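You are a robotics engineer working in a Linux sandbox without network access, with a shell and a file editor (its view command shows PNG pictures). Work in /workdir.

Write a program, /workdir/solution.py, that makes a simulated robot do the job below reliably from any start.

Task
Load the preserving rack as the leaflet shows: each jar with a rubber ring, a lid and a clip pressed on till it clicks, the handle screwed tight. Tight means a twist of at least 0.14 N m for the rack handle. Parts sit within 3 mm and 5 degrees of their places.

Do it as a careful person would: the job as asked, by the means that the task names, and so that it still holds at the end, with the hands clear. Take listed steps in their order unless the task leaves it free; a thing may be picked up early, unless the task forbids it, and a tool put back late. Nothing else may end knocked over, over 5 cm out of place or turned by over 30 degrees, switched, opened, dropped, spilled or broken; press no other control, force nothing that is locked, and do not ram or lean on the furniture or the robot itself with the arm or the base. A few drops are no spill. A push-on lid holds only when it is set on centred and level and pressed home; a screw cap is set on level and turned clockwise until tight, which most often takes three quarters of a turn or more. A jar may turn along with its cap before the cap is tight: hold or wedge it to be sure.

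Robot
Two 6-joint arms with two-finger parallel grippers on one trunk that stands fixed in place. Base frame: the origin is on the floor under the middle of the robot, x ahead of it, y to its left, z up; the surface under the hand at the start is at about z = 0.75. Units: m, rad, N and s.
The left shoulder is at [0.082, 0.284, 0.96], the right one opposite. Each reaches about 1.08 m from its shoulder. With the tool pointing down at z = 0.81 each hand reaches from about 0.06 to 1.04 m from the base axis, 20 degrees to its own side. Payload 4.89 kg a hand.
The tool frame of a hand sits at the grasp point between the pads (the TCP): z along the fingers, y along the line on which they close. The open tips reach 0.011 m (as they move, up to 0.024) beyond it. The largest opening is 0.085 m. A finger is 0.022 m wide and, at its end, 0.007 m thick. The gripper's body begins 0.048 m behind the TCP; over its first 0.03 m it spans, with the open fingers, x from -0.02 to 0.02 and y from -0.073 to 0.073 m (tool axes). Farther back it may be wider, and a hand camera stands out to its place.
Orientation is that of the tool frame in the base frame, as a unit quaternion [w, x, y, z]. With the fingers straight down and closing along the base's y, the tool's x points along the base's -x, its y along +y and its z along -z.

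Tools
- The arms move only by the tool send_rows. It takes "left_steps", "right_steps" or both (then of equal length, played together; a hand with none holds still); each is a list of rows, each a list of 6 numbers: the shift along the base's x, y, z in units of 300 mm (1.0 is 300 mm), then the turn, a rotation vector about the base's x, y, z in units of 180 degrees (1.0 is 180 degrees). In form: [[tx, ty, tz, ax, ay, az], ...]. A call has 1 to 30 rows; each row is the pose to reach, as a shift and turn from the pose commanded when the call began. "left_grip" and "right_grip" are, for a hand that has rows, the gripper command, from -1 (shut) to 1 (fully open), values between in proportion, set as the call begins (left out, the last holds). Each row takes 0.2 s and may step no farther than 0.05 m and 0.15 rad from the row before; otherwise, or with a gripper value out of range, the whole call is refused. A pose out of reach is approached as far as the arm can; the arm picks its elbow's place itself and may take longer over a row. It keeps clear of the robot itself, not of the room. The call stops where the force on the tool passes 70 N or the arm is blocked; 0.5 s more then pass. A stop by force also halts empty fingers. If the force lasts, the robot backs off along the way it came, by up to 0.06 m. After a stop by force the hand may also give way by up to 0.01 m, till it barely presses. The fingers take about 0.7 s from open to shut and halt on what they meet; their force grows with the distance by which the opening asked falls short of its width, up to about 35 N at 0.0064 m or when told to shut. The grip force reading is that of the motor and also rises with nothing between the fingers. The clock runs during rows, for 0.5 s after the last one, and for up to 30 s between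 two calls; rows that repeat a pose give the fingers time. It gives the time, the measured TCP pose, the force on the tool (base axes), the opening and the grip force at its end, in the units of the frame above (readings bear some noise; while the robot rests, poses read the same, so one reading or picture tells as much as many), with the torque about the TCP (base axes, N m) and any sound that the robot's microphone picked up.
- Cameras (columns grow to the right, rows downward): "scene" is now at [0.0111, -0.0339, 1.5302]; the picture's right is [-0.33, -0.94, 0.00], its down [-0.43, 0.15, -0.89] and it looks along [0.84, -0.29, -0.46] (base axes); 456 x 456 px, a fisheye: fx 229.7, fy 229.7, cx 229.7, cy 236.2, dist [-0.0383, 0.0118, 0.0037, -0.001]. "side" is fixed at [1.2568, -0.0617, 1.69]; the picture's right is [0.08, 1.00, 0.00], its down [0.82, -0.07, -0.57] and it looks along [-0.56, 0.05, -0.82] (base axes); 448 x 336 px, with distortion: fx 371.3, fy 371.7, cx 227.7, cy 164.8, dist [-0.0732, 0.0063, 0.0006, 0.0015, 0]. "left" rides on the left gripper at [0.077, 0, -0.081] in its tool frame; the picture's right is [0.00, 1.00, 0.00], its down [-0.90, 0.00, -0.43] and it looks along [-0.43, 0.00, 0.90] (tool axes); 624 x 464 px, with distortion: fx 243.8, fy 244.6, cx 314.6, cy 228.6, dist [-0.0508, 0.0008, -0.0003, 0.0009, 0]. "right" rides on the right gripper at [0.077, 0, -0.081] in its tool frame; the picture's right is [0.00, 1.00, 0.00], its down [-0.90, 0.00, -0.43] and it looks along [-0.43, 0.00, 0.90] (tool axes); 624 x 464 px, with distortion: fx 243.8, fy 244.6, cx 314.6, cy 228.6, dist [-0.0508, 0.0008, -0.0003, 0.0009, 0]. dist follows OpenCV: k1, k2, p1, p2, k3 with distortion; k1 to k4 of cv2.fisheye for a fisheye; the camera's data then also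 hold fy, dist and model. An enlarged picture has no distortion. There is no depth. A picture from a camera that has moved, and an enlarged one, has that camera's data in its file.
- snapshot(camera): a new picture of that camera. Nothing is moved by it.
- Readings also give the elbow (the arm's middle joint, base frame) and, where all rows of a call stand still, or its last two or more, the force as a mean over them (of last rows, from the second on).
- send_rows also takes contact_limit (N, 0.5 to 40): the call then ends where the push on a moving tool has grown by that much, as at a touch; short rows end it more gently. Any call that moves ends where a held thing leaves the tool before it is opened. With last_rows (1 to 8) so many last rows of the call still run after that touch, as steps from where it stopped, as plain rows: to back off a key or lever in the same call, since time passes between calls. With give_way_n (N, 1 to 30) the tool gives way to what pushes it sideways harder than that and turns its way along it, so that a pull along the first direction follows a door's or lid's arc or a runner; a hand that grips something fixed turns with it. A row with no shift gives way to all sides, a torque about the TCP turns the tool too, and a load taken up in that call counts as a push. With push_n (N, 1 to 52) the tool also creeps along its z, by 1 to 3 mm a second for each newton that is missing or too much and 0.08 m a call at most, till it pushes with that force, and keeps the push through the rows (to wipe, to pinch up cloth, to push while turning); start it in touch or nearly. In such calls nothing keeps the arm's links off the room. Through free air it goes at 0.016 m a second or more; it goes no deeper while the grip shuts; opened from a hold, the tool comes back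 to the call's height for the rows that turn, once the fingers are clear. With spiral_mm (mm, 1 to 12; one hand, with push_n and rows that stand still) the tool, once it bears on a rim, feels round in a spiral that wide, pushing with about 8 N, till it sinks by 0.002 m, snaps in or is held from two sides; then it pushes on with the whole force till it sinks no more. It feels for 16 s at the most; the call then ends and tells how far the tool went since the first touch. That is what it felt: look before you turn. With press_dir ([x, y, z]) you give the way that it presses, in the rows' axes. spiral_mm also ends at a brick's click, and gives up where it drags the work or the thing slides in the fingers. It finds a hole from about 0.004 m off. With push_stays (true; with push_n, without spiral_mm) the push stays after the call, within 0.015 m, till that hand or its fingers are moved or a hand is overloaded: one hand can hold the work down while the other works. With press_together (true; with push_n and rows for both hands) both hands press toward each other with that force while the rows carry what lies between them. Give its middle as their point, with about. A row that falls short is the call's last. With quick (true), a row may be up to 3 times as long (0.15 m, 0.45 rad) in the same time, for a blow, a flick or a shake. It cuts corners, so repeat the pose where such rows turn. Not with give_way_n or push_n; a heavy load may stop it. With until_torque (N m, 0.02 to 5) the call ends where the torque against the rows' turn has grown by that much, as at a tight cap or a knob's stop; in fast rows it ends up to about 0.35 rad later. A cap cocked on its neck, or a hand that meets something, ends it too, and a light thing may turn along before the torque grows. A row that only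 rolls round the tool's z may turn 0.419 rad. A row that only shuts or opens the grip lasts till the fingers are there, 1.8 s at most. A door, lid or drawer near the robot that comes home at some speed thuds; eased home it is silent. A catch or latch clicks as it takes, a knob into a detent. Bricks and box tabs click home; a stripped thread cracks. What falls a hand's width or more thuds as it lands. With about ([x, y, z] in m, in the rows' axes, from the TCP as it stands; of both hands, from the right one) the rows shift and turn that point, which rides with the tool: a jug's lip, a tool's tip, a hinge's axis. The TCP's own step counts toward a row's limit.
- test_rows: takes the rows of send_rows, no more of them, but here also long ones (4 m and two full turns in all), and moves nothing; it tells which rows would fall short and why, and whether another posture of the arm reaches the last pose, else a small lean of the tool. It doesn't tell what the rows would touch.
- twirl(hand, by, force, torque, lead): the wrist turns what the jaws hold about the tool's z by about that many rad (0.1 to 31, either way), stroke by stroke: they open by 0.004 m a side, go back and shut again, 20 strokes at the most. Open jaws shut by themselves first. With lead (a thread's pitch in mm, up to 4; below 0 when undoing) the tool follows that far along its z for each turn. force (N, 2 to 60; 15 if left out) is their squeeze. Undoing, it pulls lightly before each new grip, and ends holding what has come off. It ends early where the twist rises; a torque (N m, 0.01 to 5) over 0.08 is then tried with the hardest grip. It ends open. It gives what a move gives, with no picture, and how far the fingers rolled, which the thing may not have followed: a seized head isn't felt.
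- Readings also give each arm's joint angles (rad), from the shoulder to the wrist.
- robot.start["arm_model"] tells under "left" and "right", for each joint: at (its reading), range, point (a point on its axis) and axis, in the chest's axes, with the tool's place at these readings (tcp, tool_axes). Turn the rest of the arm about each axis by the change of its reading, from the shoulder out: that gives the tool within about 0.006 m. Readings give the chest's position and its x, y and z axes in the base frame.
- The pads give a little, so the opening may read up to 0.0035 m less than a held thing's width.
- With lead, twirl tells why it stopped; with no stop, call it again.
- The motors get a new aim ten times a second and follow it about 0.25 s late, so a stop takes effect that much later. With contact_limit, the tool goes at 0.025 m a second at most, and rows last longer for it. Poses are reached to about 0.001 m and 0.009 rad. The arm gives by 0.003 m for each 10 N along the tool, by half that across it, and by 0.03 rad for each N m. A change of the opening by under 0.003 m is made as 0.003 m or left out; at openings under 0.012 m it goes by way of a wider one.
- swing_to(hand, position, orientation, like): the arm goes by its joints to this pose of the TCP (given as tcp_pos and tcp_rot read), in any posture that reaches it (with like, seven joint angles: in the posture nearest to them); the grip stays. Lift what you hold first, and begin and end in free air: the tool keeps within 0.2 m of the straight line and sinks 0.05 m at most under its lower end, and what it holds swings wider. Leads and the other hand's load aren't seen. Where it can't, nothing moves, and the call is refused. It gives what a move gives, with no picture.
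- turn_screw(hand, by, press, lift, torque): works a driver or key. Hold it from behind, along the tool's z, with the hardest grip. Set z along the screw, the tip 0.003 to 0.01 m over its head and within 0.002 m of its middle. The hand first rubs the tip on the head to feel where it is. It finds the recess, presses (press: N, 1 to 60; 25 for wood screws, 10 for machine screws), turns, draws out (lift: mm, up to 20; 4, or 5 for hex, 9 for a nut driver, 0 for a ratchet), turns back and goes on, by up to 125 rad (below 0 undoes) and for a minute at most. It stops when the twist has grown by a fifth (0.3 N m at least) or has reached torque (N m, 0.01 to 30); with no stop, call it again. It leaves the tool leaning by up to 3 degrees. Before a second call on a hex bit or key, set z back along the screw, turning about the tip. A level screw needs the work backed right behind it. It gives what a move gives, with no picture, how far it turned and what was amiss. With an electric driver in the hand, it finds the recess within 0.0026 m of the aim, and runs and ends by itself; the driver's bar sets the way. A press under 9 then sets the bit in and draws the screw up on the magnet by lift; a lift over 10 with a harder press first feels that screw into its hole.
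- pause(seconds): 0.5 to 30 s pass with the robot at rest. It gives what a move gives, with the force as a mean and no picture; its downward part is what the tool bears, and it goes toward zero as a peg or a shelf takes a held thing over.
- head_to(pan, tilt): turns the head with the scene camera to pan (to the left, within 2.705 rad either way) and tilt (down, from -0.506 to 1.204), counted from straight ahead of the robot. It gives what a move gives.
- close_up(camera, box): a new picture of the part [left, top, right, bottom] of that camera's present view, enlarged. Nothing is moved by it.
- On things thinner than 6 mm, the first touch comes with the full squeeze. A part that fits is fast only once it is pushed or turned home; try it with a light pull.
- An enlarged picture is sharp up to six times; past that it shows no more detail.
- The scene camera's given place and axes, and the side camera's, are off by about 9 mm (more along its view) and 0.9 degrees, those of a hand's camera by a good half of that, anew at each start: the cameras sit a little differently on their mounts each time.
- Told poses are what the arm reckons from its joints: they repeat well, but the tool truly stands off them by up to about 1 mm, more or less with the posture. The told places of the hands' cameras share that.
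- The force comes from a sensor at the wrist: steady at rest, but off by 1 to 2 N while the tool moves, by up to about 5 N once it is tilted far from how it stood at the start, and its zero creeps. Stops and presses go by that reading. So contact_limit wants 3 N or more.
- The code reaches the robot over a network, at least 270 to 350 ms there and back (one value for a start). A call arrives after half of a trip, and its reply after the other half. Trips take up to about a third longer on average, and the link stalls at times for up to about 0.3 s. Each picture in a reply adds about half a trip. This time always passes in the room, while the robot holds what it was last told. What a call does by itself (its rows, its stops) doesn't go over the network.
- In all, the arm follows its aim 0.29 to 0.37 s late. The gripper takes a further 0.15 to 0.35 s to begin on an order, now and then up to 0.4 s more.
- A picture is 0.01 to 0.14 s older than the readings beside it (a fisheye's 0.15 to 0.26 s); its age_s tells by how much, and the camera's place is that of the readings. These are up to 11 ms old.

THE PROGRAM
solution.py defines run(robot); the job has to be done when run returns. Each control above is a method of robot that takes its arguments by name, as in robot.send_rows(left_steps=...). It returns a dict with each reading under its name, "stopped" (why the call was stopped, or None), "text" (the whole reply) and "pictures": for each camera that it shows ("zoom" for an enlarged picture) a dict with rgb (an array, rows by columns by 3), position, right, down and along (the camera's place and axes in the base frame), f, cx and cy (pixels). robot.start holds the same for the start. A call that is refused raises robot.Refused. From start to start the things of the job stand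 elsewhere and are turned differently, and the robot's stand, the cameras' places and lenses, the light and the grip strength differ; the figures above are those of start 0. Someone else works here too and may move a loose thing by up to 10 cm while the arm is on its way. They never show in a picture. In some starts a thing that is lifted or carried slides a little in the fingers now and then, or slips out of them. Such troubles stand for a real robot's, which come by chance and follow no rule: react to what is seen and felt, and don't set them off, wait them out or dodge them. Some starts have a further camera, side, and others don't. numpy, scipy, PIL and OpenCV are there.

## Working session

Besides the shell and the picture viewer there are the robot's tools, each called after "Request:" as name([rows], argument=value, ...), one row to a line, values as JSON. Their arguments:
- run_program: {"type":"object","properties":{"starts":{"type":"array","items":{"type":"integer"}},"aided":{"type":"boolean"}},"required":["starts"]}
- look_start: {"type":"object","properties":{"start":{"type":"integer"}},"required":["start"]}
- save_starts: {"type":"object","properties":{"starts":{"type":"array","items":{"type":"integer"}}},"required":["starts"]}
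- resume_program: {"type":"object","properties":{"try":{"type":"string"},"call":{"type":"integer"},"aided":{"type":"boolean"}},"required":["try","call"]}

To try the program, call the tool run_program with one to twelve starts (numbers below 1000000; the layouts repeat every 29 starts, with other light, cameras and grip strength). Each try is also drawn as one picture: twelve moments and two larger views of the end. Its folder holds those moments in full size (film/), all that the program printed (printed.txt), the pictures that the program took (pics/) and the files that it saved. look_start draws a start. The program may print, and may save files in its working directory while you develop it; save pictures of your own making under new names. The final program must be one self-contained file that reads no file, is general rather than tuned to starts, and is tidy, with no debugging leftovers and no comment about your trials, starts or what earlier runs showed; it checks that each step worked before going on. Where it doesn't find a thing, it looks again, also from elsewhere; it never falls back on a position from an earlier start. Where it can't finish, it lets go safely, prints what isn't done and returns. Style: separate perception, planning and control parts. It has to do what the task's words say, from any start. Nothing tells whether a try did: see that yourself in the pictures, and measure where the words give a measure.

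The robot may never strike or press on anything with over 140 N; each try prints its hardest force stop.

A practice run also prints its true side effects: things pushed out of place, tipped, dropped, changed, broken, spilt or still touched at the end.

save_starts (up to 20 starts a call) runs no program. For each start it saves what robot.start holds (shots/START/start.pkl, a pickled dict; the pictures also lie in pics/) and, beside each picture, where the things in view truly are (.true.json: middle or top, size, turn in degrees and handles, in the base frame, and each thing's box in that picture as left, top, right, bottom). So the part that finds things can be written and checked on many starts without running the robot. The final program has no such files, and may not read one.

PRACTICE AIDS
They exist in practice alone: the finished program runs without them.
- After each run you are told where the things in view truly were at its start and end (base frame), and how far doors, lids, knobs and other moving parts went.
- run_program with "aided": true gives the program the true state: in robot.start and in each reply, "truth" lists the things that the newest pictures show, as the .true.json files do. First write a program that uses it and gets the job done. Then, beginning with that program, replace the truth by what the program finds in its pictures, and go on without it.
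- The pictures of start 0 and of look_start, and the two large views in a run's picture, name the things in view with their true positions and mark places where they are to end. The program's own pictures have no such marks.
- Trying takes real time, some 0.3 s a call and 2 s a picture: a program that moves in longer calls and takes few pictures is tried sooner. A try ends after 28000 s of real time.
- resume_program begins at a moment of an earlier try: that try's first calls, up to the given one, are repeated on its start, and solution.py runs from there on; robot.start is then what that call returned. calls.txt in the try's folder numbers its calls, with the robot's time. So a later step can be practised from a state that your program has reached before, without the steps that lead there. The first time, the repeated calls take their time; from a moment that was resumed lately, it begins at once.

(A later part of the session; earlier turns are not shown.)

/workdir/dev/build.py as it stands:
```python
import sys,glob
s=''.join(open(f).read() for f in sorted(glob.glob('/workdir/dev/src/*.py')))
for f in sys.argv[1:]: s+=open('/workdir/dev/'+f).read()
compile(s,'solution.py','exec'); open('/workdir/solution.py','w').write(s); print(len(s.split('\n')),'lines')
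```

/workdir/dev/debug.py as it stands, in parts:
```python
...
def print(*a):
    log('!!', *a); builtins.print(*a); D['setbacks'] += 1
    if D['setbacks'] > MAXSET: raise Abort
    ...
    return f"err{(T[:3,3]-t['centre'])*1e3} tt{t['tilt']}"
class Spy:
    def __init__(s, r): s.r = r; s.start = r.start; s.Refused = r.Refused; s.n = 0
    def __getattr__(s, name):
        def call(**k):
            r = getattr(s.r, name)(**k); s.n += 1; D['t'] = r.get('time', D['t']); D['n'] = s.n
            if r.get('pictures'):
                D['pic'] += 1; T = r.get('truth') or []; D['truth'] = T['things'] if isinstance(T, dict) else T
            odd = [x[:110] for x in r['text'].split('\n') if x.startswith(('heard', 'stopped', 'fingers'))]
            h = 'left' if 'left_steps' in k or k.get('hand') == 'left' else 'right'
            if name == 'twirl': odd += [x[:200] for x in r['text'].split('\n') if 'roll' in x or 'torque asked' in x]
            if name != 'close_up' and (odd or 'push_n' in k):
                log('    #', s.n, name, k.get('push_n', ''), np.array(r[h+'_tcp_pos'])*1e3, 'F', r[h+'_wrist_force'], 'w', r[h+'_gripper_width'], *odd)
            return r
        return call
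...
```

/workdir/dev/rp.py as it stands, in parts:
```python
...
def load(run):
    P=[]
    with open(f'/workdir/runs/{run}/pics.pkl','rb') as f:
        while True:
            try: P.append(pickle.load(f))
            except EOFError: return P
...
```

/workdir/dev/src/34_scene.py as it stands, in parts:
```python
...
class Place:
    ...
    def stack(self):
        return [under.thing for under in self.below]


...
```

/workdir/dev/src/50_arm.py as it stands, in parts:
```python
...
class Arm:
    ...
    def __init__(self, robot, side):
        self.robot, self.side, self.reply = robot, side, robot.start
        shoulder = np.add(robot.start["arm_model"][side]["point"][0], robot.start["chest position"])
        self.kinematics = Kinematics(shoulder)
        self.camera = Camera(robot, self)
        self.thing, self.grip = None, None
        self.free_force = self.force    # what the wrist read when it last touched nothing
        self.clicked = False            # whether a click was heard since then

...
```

Request:
run_program(starts=[0], aided=true)

```text
start 0: the program ran to its end; ended at 94 s after 52 calls; force stops 0; side effects: bt ring2 on the floor; bt lid0 broken; short glass was pushed out of place; bt handle is still touched; picture: runs/017_start0/film.png
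truly, at the start (base frame, m): plum jar middle [0.642, 0.131, 0.804], turned 134.0 degrees; rubber ring middle [0.675, -0.2, 0.77], turned -90.0 degrees; glass lid middle [0.567, -0.169, 0.756], turned -153.0 degrees; plum jar middle [0.755, 0.135, 0.804], turned -90.0 degrees; rubber ring middle [0.755, -0.2, 0.77], turned -90.0 degrees; glass lid middle [0.806, -0.328, 0.768], turned -172.0 degrees; plum jar middle [0.835, 0.135, 0.804], turned -90.0 degrees; rubber ring middle [0.835, -0.2, 0.77], turned -90.0 degrees; glass lid middle [0.938, -0.381, 0.765], turned 76.0 degrees; plum jar middle [0.934, 0.138, 0.804], turned -76.0 degrees; rubber ring middle [0.915, -0.2, 0.77], turned -90.0 degrees; glass lid middle [0.915, -0.285, 0.768], turned -90.0 degrees; spring clip middle [0.631, 0.24, 0.769], turned 107.0 degrees; spring clip middle [0.768, 0.312, 0.768], turned -70.0 degrees; spring clip middle [0.744, 0.202, 0.769], turned 175.0 degrees; spring clip middle [0.93, 0.261, 0.769], turned -22.0 degrees
truly, at the end (base frame, m): plum jar middle [0.404, 0.209, 0.804], turned 122.0 degrees; rubber ring middle [0.366, -0.121, 0.77], turned -102.0 degrees; glass lid middle [9.801, -22.95, -59.997], turned -86.0 degrees; plum jar middle [0.515, 0.189, 0.804], turned -102.0 degrees; rubber ring middle [0.444, -0.138, 0.77], turned -102.0 degrees; glass lid middle [0.468, -0.275, 0.768], turned 176.0 degrees; plum jar middle [0.594, 0.172, 0.804], turned -102.0 degrees; rubber ring middle [0.556, 0.062, 0.001], turned -36.0 degrees; glass lid middle [1.003, -0.387, 0.756], turned -45.0 degrees; plum jar middle [0.691, 0.154, 0.804], turned -88.0 degrees; rubber ring middle [0.601, -0.172, 0.77], turned -102.0 degrees; glass lid middle [0.584, -0.256, 0.768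], turned -102.0 degrees; spring clip middle [0.417, 0.318, 0.769], turned 95.0 degrees; spring clip middle [0.567, 0.36, 0.767], turned -89.0 degrees; spring clip middle [0.519, 0.257, 0.769], turned 163.0 degrees; spring clip middle [0.713, 0.275, 0.769], turned -35.0 degrees
missing ['jar 1', 'jar 2', 'jar 3', 'jar 4', 'ring 1', 'ring 2', 'ring 3', 'ring 4', 'lid 1', 'lid 2', 'lid 3', 'lid 4', 'clip 1', 'clip 2', 'clip 3', 'clip 4', 'handle'] cpu 1 wall 175 pics 16 calls 52
```

Request:
resume_program(try="016_start35", call=161, aided=true)

```text
start 35: the program crashed; ended at 330 s after 0 calls; force stops 0; side effects: none; picture: runs/018_start35/film.png
truly, at the start (base frame, m): plum jar middle [0.587, -0.103, 0.792], turned -24.0 degrees; rubber ring middle [0.675, -0.35, 0.77], turned -90.0 degrees; glass lid middle [0.73, -0.508, 0.768], turned 167.0 degrees; plum jar middle [0.755, -0.015, 0.804], turned -90.0 degrees; rubber ring middle [0.755, -0.35, 0.77], turned -90.0 degrees; glass lid middle [0.755, -0.435, 0.768], turned -90.0 degrees; plum jar middle [0.86, -0.003, 0.804], turned -25.0 degrees; rubber ring middle [0.835, -0.35, 0.77], turned -90.0 degrees; glass lid middle [0.835, -0.435, 0.768], turned -90.0 degrees; plum jar middle [0.943, 0.007, 0.804], turned 175.0 degrees; rubber ring middle [0.915, -0.35, 0.77], turned -90.0 degrees; glass lid middle [0.886, -0.512, 0.768], turned 34.0 degrees; spring clip middle [0.619, 0.099, 0.766], turned 133.0 degrees; spring clip middle [0.904, 0.158, 0.768], turned -96.0 degrees; spring clip middle [0.804, 0.081, 0.769], turned -129.0 degrees; spring clip middle [0.845, 0.14, 0.769], turned 166.0 degrees
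truly, at the end (base frame, m): plum jar middle [0.877, -0.134, 0.809], turned -26.0 degrees; rubber ring middle [0.784, -0.224, 0.848], turned -97.0 degrees; glass lid middle [0.73, -0.508, 0.768], turned 167.0 degrees; plum jar middle [0.876, -0.226, 0.809], turned -92.0 degrees; rubber ring middle [0.876, -0.134, 0.843], turned -90.0 degrees; glass lid middle [0.755, -0.435, 0.768], turned -90.0 degrees; plum jar middle [0.785, -0.134, 0.809], turned -26.0 degrees; rubber ring middle [0.786, -0.133, 0.843], turned -89.0 degrees; glass lid middle [0.835, -0.435, 0.768], turned -90.0 degrees; plum jar middle [0.784, -0.227, 0.809], turned 176.0 degrees; rubber ring middle [0.877, -0.226, 0.843], turned -88.0 degrees; glass lid middle [0.886, -0.512, 0.768], turned 34.0 degrees; spring clip middle [0.619, 0.099, 0.766], turned 133.0 degrees; spring clip middle [0.904, 0.159, 0.768], turned -97.0 degrees; spring clip middle [0.804, 0.081, 0.769], turned -129.0 degrees; spring clip middle [0.845, 0.14, 0.769], turned 166.0 degrees
Traceback (most recent call last):
  File "solution.py", line 1932, in run
    job = D['job'] = Job(Spy(robot))
                     ~~~^^^^^^^^^^^^
  File "solution.py", line 1604, in __init__
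    self.arms = {side: Arm(robot, side) for side in PARKING}
                       ~~~^^^^^^^^^^^^^
  File "solution.py", line 1454, in __init__
    self.camera = Camera(robot, self)
                  ~~~~~~^^^^^^^^^^^^^
  File "solution.py", line 938, in __init__
    lens = robot.start["pictures"][arm.side]
           ~~~~~~~~~~~~~~~~~~~~~~~^^^^^^^^^^
KeyError: 'left'
```

Request:
resume_program(try="016_start37", call=474, aided=true)

```text
start 37: the program crashed; ended at 1120 s after 0 calls; force stops 0; side effects: bt handle is still touched; picture: runs/019_start37/film.png
truly, at the start (base frame, m): plum jar middle [0.549, 0.138, 0.777], turned 83.0 degrees; rubber ring middle [0.675, -0.3, 0.77], turned -90.0 degrees; glass lid middle [0.677, -0.429, 0.768], turned 79.0 degrees; plum jar middle [0.755, 0.035, 0.804], turned -90.0 degrees; rubber ring middle [0.755, -0.3, 0.77], turned -90.0 degrees; glass lid middle [0.76, -0.447, 0.768], turned 109.0 degrees; plum jar middle [0.835, 0.035, 0.804], turned -90.0 degrees; rubber ring middle [0.835, -0.3, 0.77], turned -90.0 degrees; glass lid middle [0.847, -0.422, 0.768], turned -171.0 degrees; plum jar middle [0.915, 0.035, 0.804], turned -90.0 degrees; rubber ring middle [0.915, -0.3, 0.77], turned -90.0 degrees; glass lid middle [0.954, -0.447, 0.768], turned -92.0 degrees; spring clip middle [0.579, 0.049, 0.757], turned -42.0 degrees; spring clip middle [0.855, 0.199, 0.769], turned -85.0 degrees; spring clip middle [0.748, 0.185, 0.769], turned -12.0 degrees; spring clip middle [0.961, 0.118, 0.768], turned -25.0 degrees
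truly, at the end (base frame, m): plum jar middle [0.785, -0.176, 0.809], turned 99.0 degrees; rubber ring middle [0.786, -0.176, 0.843], turned -89.0 degrees; glass lid middle [0.785, -0.176, 0.851], turned 76.0 degrees; plum jar middle [0.877, -0.083, 0.809], turned -90.0 degrees; rubber ring middle [0.877, -0.084, 0.843], turned -106.0 degrees; glass lid middle [0.878, -0.176, 0.851], turned 110.0 degrees; plum jar middle [0.877, -0.176, 0.809], turned -165.0 degrees; rubber ring middle [0.785, -0.085, 0.843], turned -85.0 degrees; glass lid middle [0.785, -0.085, 0.851], turned -171.0 degrees; plum jar middle [0.785, -0.085, 0.809], turned -86.0 degrees; rubber ring middle [0.878, -0.176, 0.843], turned -88.0 degrees; glass lid middle [0.877, -0.084, 0.851], turned -94.0 degrees; spring clip middle [0.877, -0.176, 0.853], turned -89.0 degrees; spring clip middle [0.785, -0.085, 0.853], turned -90.0 degrees; spring clip middle [0.877, -0.083, 0.853], turned -90.0 degrees; spring clip middle [0.785, -0.176, 0.853], turned -90.0 degrees
Traceback (most recent call last):
  File "solution.py", line 1932, in run
    job = D['job'] = Job(Spy(robot))
                     ~~~^^^^^^^^^^^^
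  File "solution.py", line 1604, in __init__
    self.arms = {side: Arm(robot, side) for side in PARKING}
                       ~~~^^^^^^^^^^^^^
  File "solution.py", line 1454, in __init__
    self.camera = Camera(robot, self)
                  ~~~~~~^^^^^^^^^^^^^
  File "solution.py", line 938, in __init__
    lens = robot.start["pictures"][arm.side]
           ~~~~~~~~~~~~~~~~~~~~~~~^^^^^^^^^^
KeyError: 'left'
```

View /workdir/runs/017_start0/film.png

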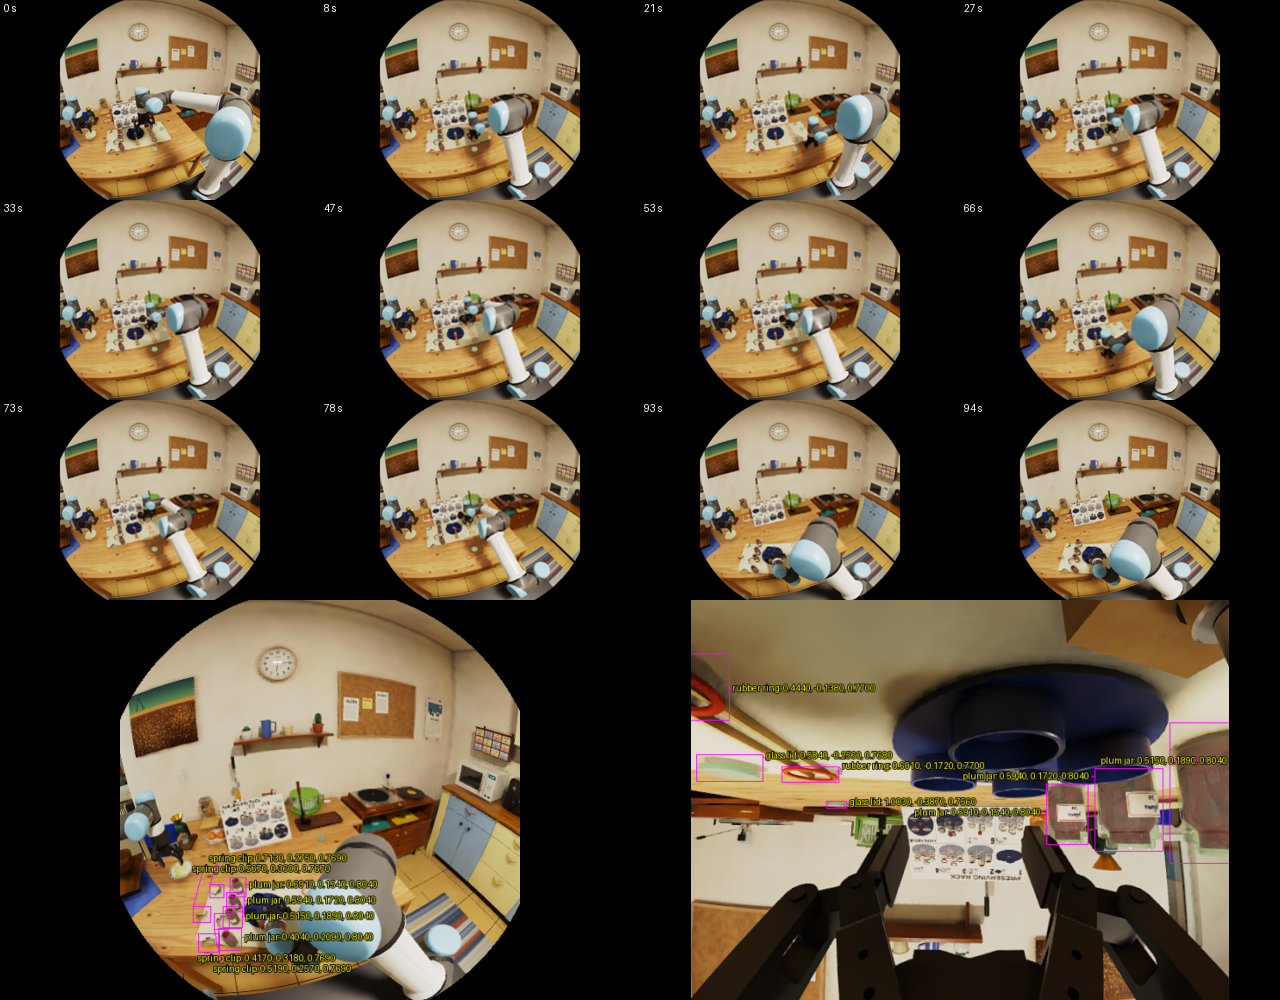

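```bash
cd /workdir; cut -c1-200 runs/017_start0/log.txt; ls shots | wc -l; python3 - <<'E'
import json,glob,collections
c=collections.Counter()
for f in glob.glob('/workdir/shots/*/pics/*.true.json')+glob.glob('/workdir/shots/*/*.true.json'):
    d=json.load(open(f)); T=d['things'] if isinstance(d,dict) else d
    for t in T: c[t['name']]+=1
print(c)
E
```

```text
   0.0 [array([ 0.7, -0.2,  0.8]), array([ 0.8, -0.2,  0.8]), array([ 0.8, -0.2,  0.8]), array([ 0.9, -0.2,  0.8])]
   9.3 pinch 0.048 0.0488 0.5
  12.0 lifted 0.0484 [] [(array([ 675., -200.,  770.]), 0), (array([ 755., -200.,  770.]), 0), (array([ 835., -200.,  770.]), 0)]
  17.1 there 0.0484 []
  21.4 left []
  30.8 pinch 0.04 0.0405 0.6
  33.5 lifted 0.0396 [] [(array([ 675., -200.,  770.]), 0), (array([ 754., -200.,  770.]), 0), (array([ 835., -200.,  770.]), 0), (array([ 915., -200.,  770.]), 0)]
  39.2 there 0.04 [(array([ 675., -200.,  770.]), 0)]
  43.8 left [(array([ 675., -200.,  770.]), 0)]
  54.1 pinch 0.0 0.0284 34.8
  56.9 lifted 0.0249 [] [(array([ 673., -200.,  770.]), 0), (array([ 752., -200.,  770.]), 0), (array([ 834., -200.,  815.]), 0), (array([ 913., -201.,  770.]), 0)]
  63.1 there 0.0249 [(array([ 673., -200.,  770.]), 0), (array([ 500., -100.,  752.]), 0)]
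  68.4 left [(array([ 500., -100.,  751.]), 0)]
  78.3 pinch 0.044 0.0444 0.0
  81.0 lifted 0.0444 [] [(array([ 782., -208.,  770.]), 0), (array([ 862., -201.,  770.]), 0), (array([1022., -187.,  770.]), 0)]
  86.3     # 47 send_rows  [485.7  -0.6 826.7] F [3.3, -3.5, 1.5] w 0.044 heard: crash, thud, thud
  88.3 there 0.0444 [(array([ 366., -121.,  770.]), 0), (array([ 444., -138.,  770.]), 0)]
  93.0 left [(array([ 366., -121.,  770.]), 0), (array([ 444., -138.,  770.]), 0)]
29
Counter({'plum jar': 464, 'rubber ring': 464, 'glass lid': 464, 'spring clip': 464})
```

```bash
cd /workdir/runs/017_start0; python3 - <<'E'
import cv2,numpy as np
ims=[cv2.putText(cv2.resize(cv2.imread(n+'.jpg'),(416,310)),n,(4,20),0,.7,(255,0,0),2) for n in('r0a','r1a','r1b','r2a','r2b','r2d')]
cv2.imwrite('/workdir/dev/a.png',np.vstack([np.hstack(ims[:3]),np.hstack(ims[3:])]))
E
```

```text
(no output)
```

View /workdir/dev/a.png

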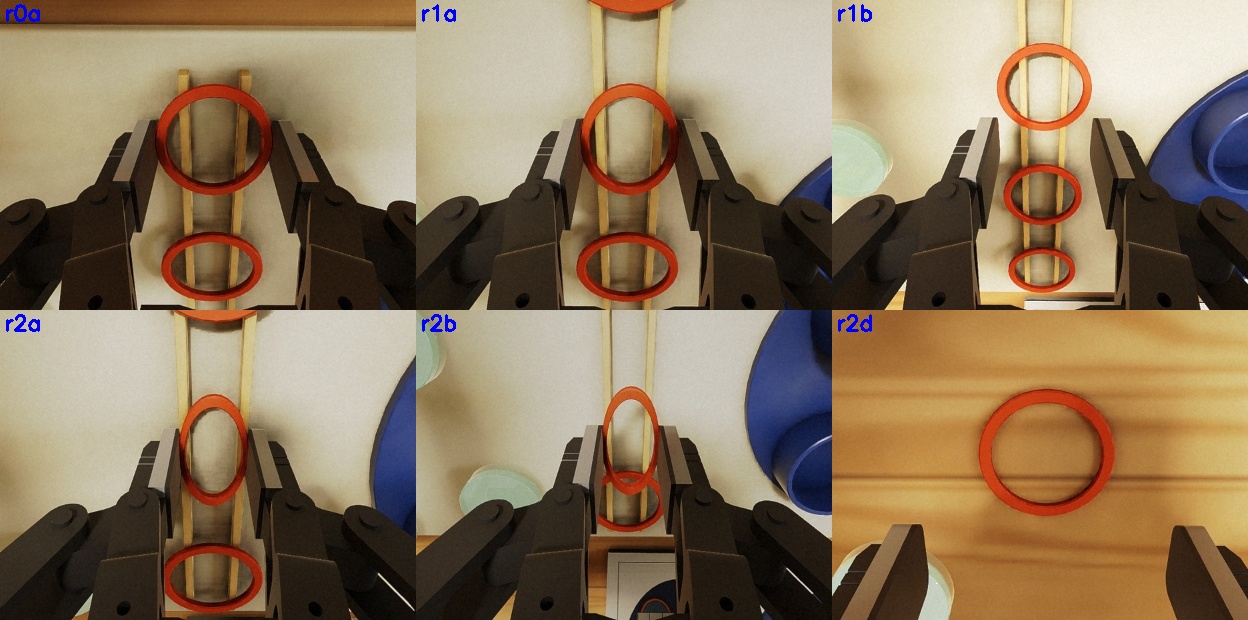

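```bash
cd /workdir/dev; python3 - <<'E'
s=open('debug.py').read()
s=s.replace("""    def __init__(s, r): s.r = r; s.start = r.start; s.Refused = r.Refused; s.n = 0
""","""    def __init__(s, r):
        s.r = r; s.start = r.start; s.Refused = r.Refused; s.n = 0
        if 'left' not in (r.start.get('pictures') or {}) or 'arm_model' not in r.start:
            s.start = dict(pickle.load(open('/workdir/shots/0/start.pkl', 'rb')) if False else SHIM, **r.pause(seconds=0.5))
            s.start['pictures'] = {h: r.snapshot(camera=h)['pictures'][h] for h in ('left', 'right')}
""").replace("pickle.load(open('/workdir/shots/0/start.pkl', 'rb')) if False else SHIM","SHIM")
import pickle,numpy as np
st=pickle.load(open('/workdir/shots/0/start.pkl','rb'))
shim={'arm_model':{h:{'point':[list(map(float,st['arm_model'][h]['point'][0]))]} for h in('left','right')},'chest position':list(map(float,st['chest position']))}
s=s.replace("class Spy:",f"SHIM = {shim}\nclass Spy:")
open('debug.py','w').write(s); print(shim)
E
python3 build.py debug.py x_two.py
```

```text
{'arm_model': {'left': {'point': [[0.06, 0.42, 0.0]]}, 'right': {'point': [[0.06, -0.42, 0.0]]}}, 'chest position': [0.0, 0.0001, 0.96]}
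2001 lines
```

Request:
resume_program(try="016_start35", call=161, aided=true)

```text
start 35: the program ran to its end; ended at 364 s after 20 calls; force stops 0; side effects: none; picture: runs/020_start35/film.png
truly, at the start (base frame, m): plum jar middle [0.587, -0.103, 0.792], turned -24.0 degrees; rubber ring middle [0.675, -0.35, 0.77], turned -90.0 degrees; glass lid middle [0.73, -0.508, 0.768], turned 167.0 degrees; plum jar middle [0.755, -0.015, 0.804], turned -90.0 degrees; rubber ring middle [0.755, -0.35, 0.77], turned -90.0 degrees; glass lid middle [0.755, -0.435, 0.768], turned -90.0 degrees; plum jar middle [0.86, -0.003, 0.804], turned -25.0 degrees; rubber ring middle [0.835, -0.35, 0.77], turned -90.0 degrees; glass lid middle [0.835, -0.435, 0.768], turned -90.0 degrees; plum jar middle [0.943, 0.007, 0.804], turned 175.0 degrees; rubber ring middle [0.915, -0.35, 0.77], turned -90.0 degrees; glass lid middle [0.886, -0.512, 0.768], turned 34.0 degrees; spring clip middle [0.619, 0.099, 0.766], turned 133.0 degrees; spring clip middle [0.904, 0.158, 0.768], turned -96.0 degrees; spring clip middle [0.804, 0.081, 0.769], turned -129.0 degrees; spring clip middle [0.845, 0.14, 0.769], turned 166.0 degrees
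truly, at the end (base frame, m): plum jar middle [0.877, -0.134, 0.809], turned -26.0 degrees; rubber ring middle [0.783, -0.227, 0.843], turned -100.0 degrees; glass lid middle [0.73, -0.508, 0.768], turned 167.0 degrees; plum jar middle [0.876, -0.226, 0.809], turned -92.0 degrees; rubber ring middle [0.876, -0.134, 0.843], turned -90.0 degrees; glass lid middle [0.755, -0.435, 0.768], turned -90.0 degrees; plum jar middle [0.785, -0.133, 0.809], turned -26.0 degrees; rubber ring middle [0.786, -0.133, 0.843], turned -89.0 degrees; glass lid middle [0.835, -0.435, 0.768], turned -90.0 degrees; plum jar middle [0.784, -0.227, 0.809], turned 176.0 degrees; rubber ring middle [0.877, -0.226, 0.843], turned -88.0 degrees; glass lid middle [0.886, -0.512, 0.768], turned 34.0 degrees; spring clip middle [0.619, 0.099, 0.766], turned 133.0 degrees; spring clip middle [0.904, 0.159, 0.768], turned -97.0 degrees; spring clip middle [0.804, 0.081, 0.769], turned -129.0 degrees; spring clip middle [0.845, 0.14, 0.769], turned 166.0 degrees
missing ['jar 1', 'jar 2', 'jar 3', 'jar 4', 'ring 1', 'ring 2', 'ring 3', 'ring 4', 'lid 1', 'lid 2', 'lid 3', 'lid 4', 'clip 1', 'clip 2', 'clip 3', 'clip 4', 'handle'] cpu 1 wall 56 pics 5 calls 17
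```

Request:
resume_program(try="016_start37", call=474, aided=true)

```text
start 37: the program ran to its end; ended at 1424 s after 100 calls; force stops 0; side effects: bt handle is still touched; picture: runs/021_start37/film.png
truly, at the start (base frame, m): plum jar middle [0.549, 0.138, 0.777], turned 83.0 degrees; rubber ring middle [0.675, -0.3, 0.77], turned -90.0 degrees; glass lid middle [0.677, -0.429, 0.768], turned 79.0 degrees; plum jar middle [0.755, 0.035, 0.804], turned -90.0 degrees; rubber ring middle [0.755, -0.3, 0.77], turned -90.0 degrees; glass lid middle [0.76, -0.447, 0.768], turned 109.0 degrees; plum jar middle [0.835, 0.035, 0.804], turned -90.0 degrees; rubber ring middle [0.835, -0.3, 0.77], turned -90.0 degrees; glass lid middle [0.847, -0.422, 0.768], turned -171.0 degrees; plum jar middle [0.915, 0.035, 0.804], turned -90.0 degrees; rubber ring middle [0.915, -0.3, 0.77], turned -90.0 degrees; glass lid middle [0.954, -0.447, 0.768], turned -92.0 degrees; spring clip middle [0.579, 0.049, 0.757], turned -42.0 degrees; spring clip middle [0.855, 0.199, 0.769], turned -85.0 degrees; spring clip middle [0.748, 0.185, 0.769], turned -12.0 degrees; spring clip middle [0.961, 0.118, 0.768], turned -25.0 degrees
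truly, at the end (base frame, m): plum jar middle [0.775, -0.17, 0.809], turned 97.0 degrees; rubber ring middle [0.776, -0.169, 0.843], turned -91.0 degrees; glass lid middle [0.775, -0.17, 0.851], turned 74.0 degrees; plum jar middle [0.871, -0.081, 0.809], turned -93.0 degrees; rubber ring middle [0.871, -0.081, 0.843], turned -108.0 degrees; glass lid middle [0.868, -0.173, 0.851], turned 108.0 degrees; plum jar middle [0.868, -0.173, 0.809], turned -167.0 degrees; rubber ring middle [0.779, -0.079, 0.843], turned -87.0 degrees; glass lid middle [0.779, -0.078, 0.851], turned -173.0 degrees; plum jar middle [0.779, -0.078, 0.809], turned -88.0 degrees; rubber ring middle [0.868, -0.174, 0.843], turned -90.0 degrees; glass lid middle [0.871, -0.082, 0.851], turned -97.0 degrees; spring clip middle [0.868, -0.173, 0.853], turned -92.0 degrees; spring clip middle [0.779, -0.078, 0.853], turned -92.0 degrees; spring clip middle [0.871, -0.081, 0.853], turned -92.0 degrees; spring clip middle [0.775, -0.17, 0.853], turned -92.0 degrees
missing ['jar 1', 'jar 2', 'jar 3', 'jar 4', 'ring 1', 'ring 2', 'ring 3', 'ring 4', 'lid 1', 'lid 2', 'lid 3', 'lid 4', 'clip 1', 'clip 2', 'clip 3', 'clip 4', 'handle'] cpu 3 wall 953 pics 20 calls 97
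```

```bash
cd /workdir/runs; cut -c1-250 020_start35/log.txt; grep -v '#' 021_start37/log.txt | sed -E 's/ +/ /g; s/stopped in row . \(right hand\)://; s/the right tool went since the first touch/went/; s/, or is held.*//' | cut -c1-150
```

```text
 340.6 down (783.6,-225.8,860.3) t0 y180 [0.4 0.  0.4] []
 343.5 shut 0.0533 [ 0.4 -0.9  0.4]
 347.6 [([0.783, -0.227, 0.843], 0), ([0.876, -0.134, 0.843], 0), ([0.786, -0.133, 0.843], 0), ([0.877, -0.226, 0.843], 0)]
 355.9 down (783.9,-226.2,859.7) t0 y-90 [ 0.2 -0.1  0.6] []
 359.0 shut 0.054 [-0.4  0.1  0.6]
 363.2 [([0.783, -0.227, 0.843], 0), ([0.876, -0.134, 0.843], 0), ([0.786, -0.133, 0.843], 0), ([0.877, -0.226, 0.843], 0)]
1123.5 -- 0 off [-2.3 -0.2] foot [ 3.5 1.5 -134.5] 0.61
1143.6 spiral [-2.1 -1.1 -5.6] [0.4 2.2 6.1] ['went: [-0.0001, -0.0009, -0.0007]']
1160.7 spiral [-2. -2. -6.3] [-0.2 2.5 7.1] ['went: [0.0003, -0.001, -0.0006]']
1160.7 RESULT 0 False 2 35
1163.9 -- 1 off [1.4 1.8] foot [ 1.3 0.1 -132.5] 0.59
1173.5 slide [ 1.8 1.1 -13.4] [-7.2 -6.3 1.6] []
1173.5 RESULT 1 True 1 7
1176.7 -- 2 off [-0.6 1.4] foot [ 2.5 0.6 -132.9] 0.61
1196.8 spiral [-1.4 0.6 -7.1] [0.2 2.3 6.1] ['went: [-0.0002, -0.0004, -0.0007]']
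1214.0 spiral [-2. 0.1 -7.5] [0. 2.5 6.5] ['went: [-0.0003, -0.0006, -0.0006]']
1214.0 RESULT 0 False 2 35
1217.2 -- 3 off [ 0.7 -1.3] foot [ 2.4 0.7 -131.7] 0.62
1226.9 slide [ 1.9 -1.1 -7.7] [-1. -1.3 2.6] []
1233.9 slide [ -0.3 -0.2 -14.6] [-0.7 -2.9 2.4] []
1233.9 RESULT 1 True 2 14
1237.1 -- 4 off [-0.8 -0.3] foot [ 3. 0.1 -131.7] 0.63
1246.9 spiral [ -2.4 1.3 -14.4] [-0.4 -1.4 0.6] ['went: [-0.0019, 0.002, -0.0069]', ' it sank and bears again
1246.9 RESULT 0 True 1 7
1250.1 -- 5 off [ 0. -1.7] foot [ 2.8 -0.2 -131.8] 0.61
1259.8 slide [ 1.4 -1.7 -7.7] [-1.3 -1.2 2.7] []
1266.8 slide [-0.6 1.7 -7.5] [ 1.1 -0.9 2.1] []
1273.8 slide [ -1.2 -2.5 -14.6] [ 1.7 -6.2 1. ] []
1273.8 RESULT 1 True 3 21
1276.9 -- 6 off [-1. 1.8] foot [ 2.3 1.4 -131.4] 0.61
1287.9 spiral [ -2.1 -1.3 -15. ] [-0.8 -1. 1.2] ['went: [-0.0009, -0.0028, -0.0072]', ' it sank and bears again
1287.9 RESULT 0 True 1 8
1291.1 -- 7 off [-0.5 1.4] foot [ 1.7 0.5 -131.2] 0.62
1300.9 slide [ 1.2 2.1 -8.1] [-1.3 -1.9 2.6] []
1307.9 slide [-1.6 4. -8.1] [1. 0.1 2.7] []
1314.9 slide [ 0.3 2.6 -15.4] [ 9.3 -4.4 2.8] []
1314.9 RESULT 1 True 3 21
1318.0 -- 8 off [1. 1.1] foot [ -0.1 0.8 -130.3] 0.63
1320.9 direct
1320.9 RESULT 0 True 0 0
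1324.0 -- 9 off [0.4 1.2] foot [ 0.1 0.6 -130.3] 0.63
1326.9 direct
1326.9 RESULT 1 True 0 0
1330.0 -- 10 off [-0. -1.2] foot [ -0.3 0.3 -130.7] 0.62
1332.9 direct
1332.9 RESULT 0 True 0 0
1336.1 -- 11 off [-2.4 0.2] foot [ 0.8 -0.6 -130.9] 0.61
1338.8 direct
1338.8 RESULT 1 True 0 0
1342.0 -- 12 off [ 1.9 -0.5] foot [ 0.2 -0.4 -130.7] 0.61
1344.8 direct
1344.8 RESULT 0 True 0 0
1348.2 -- 13 off [-1.2 -0.3] foot [ 0.1 -0.8 -130.5] 0.61
1351.1 direct
1351.1 RESULT 1 True 0 0
1354.2 -- 14 off [1.3 2. ] foot [ 0.3 0.7 -130.6] 0.62
1357.1 direct
1357.1 RESULT 0 True 0 0
1360.3 -- 15 off [-1. -0.1] foot [ 0.1 -0.4 -130.3] 0.61
1363.1 direct
1363.1 RESULT 1 True 0 0
1366.3 -- 16 off [-1.5 -1.4] foot [ 0.2 -0.8 -130.5] 0.6
1386.7 spiral [-3.1 -1.5 -9.3] [ 2. -1.3 7.3] ['went: [-0.0008, 0.0, -0.0005]']
1403.9 spiral [-3.5 -1.2 -9.8] [ 1.2 -1.5 5.8] ['went: [-0.0003, 0.0003, -0.0005]']
1403.9 RESULT 0 True 2 35
1407.1 -- 17 off [-1.7 -1.5] foot [ 0.6 -0.5 -129.5] 0.61
1410.0 direct
1410.0 RESULT 1 True 0 0
1413.2 -- 18 off [1.6 0.4] foot [ -0.1 -0.5 -129.6] 0.61
1416.1 direct
1416.1 RESULT 0 True 0 0
1419.3 -- 19 off [-0.9 0.2] foot [ -0.8 -0.8 -130. ] 0.61
1422.2 direct
1422.2 RESULT 1 True 0 0
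```

```bash
cd /workdir/dev; python3 - <<'E'
import pickle,numpy as np,cv2
ims=[]
xs=np.arange(1.2,0.25,-.005); ys=np.arange(.85,-.95,-.005)
P=np.stack(np.meshgrid(xs,ys,[.75],indexing='ij'),-1).reshape(-1,3)
for n in range(29):
    st=pickle.load(open(f'/workdir/shots/{n}/start.pkl','rb')); c=st['pictures']['scene']
    L=(P-c['position'])@np.array([c['right'],c['down'],c['along']]).T
    r=np.hypot(L[:,0],L[:,1]); th=np.arctan2(r,L[:,2]); k=c['dist']; d=th*(1+k[0]*th**2+k[1]*th**4+k[2]*th**6+k[3]*th**8)
    uv=np.c_[c['cx']+c['f']*d*L[:,0]/r,c['cy']+c['f']*d*L[:,1]/r].reshape(len(xs),len(ys),2).astype(np.float32)
    im=cv2.remap(c['rgb'],uv,None,cv2.INTER_LINEAR)
    px=lambda x,y:(int((.85-y)/.005),int((1.2-x)/.005))
    cv2.rectangle(im,px(.8,.3),px(.48,-.3),(0,255,0),1); cv2.putText(im,str(n),(2,14),0,.5,(0,255,255),2); ims.append(im)
ims+=[ims[0]*0]*3
cv2.imwrite('a.png',np.vstack([np.hstack(ims[k:k+4]) for k in range(0,32,4)])[...,::-1])
E
```

```text
(no output)
```

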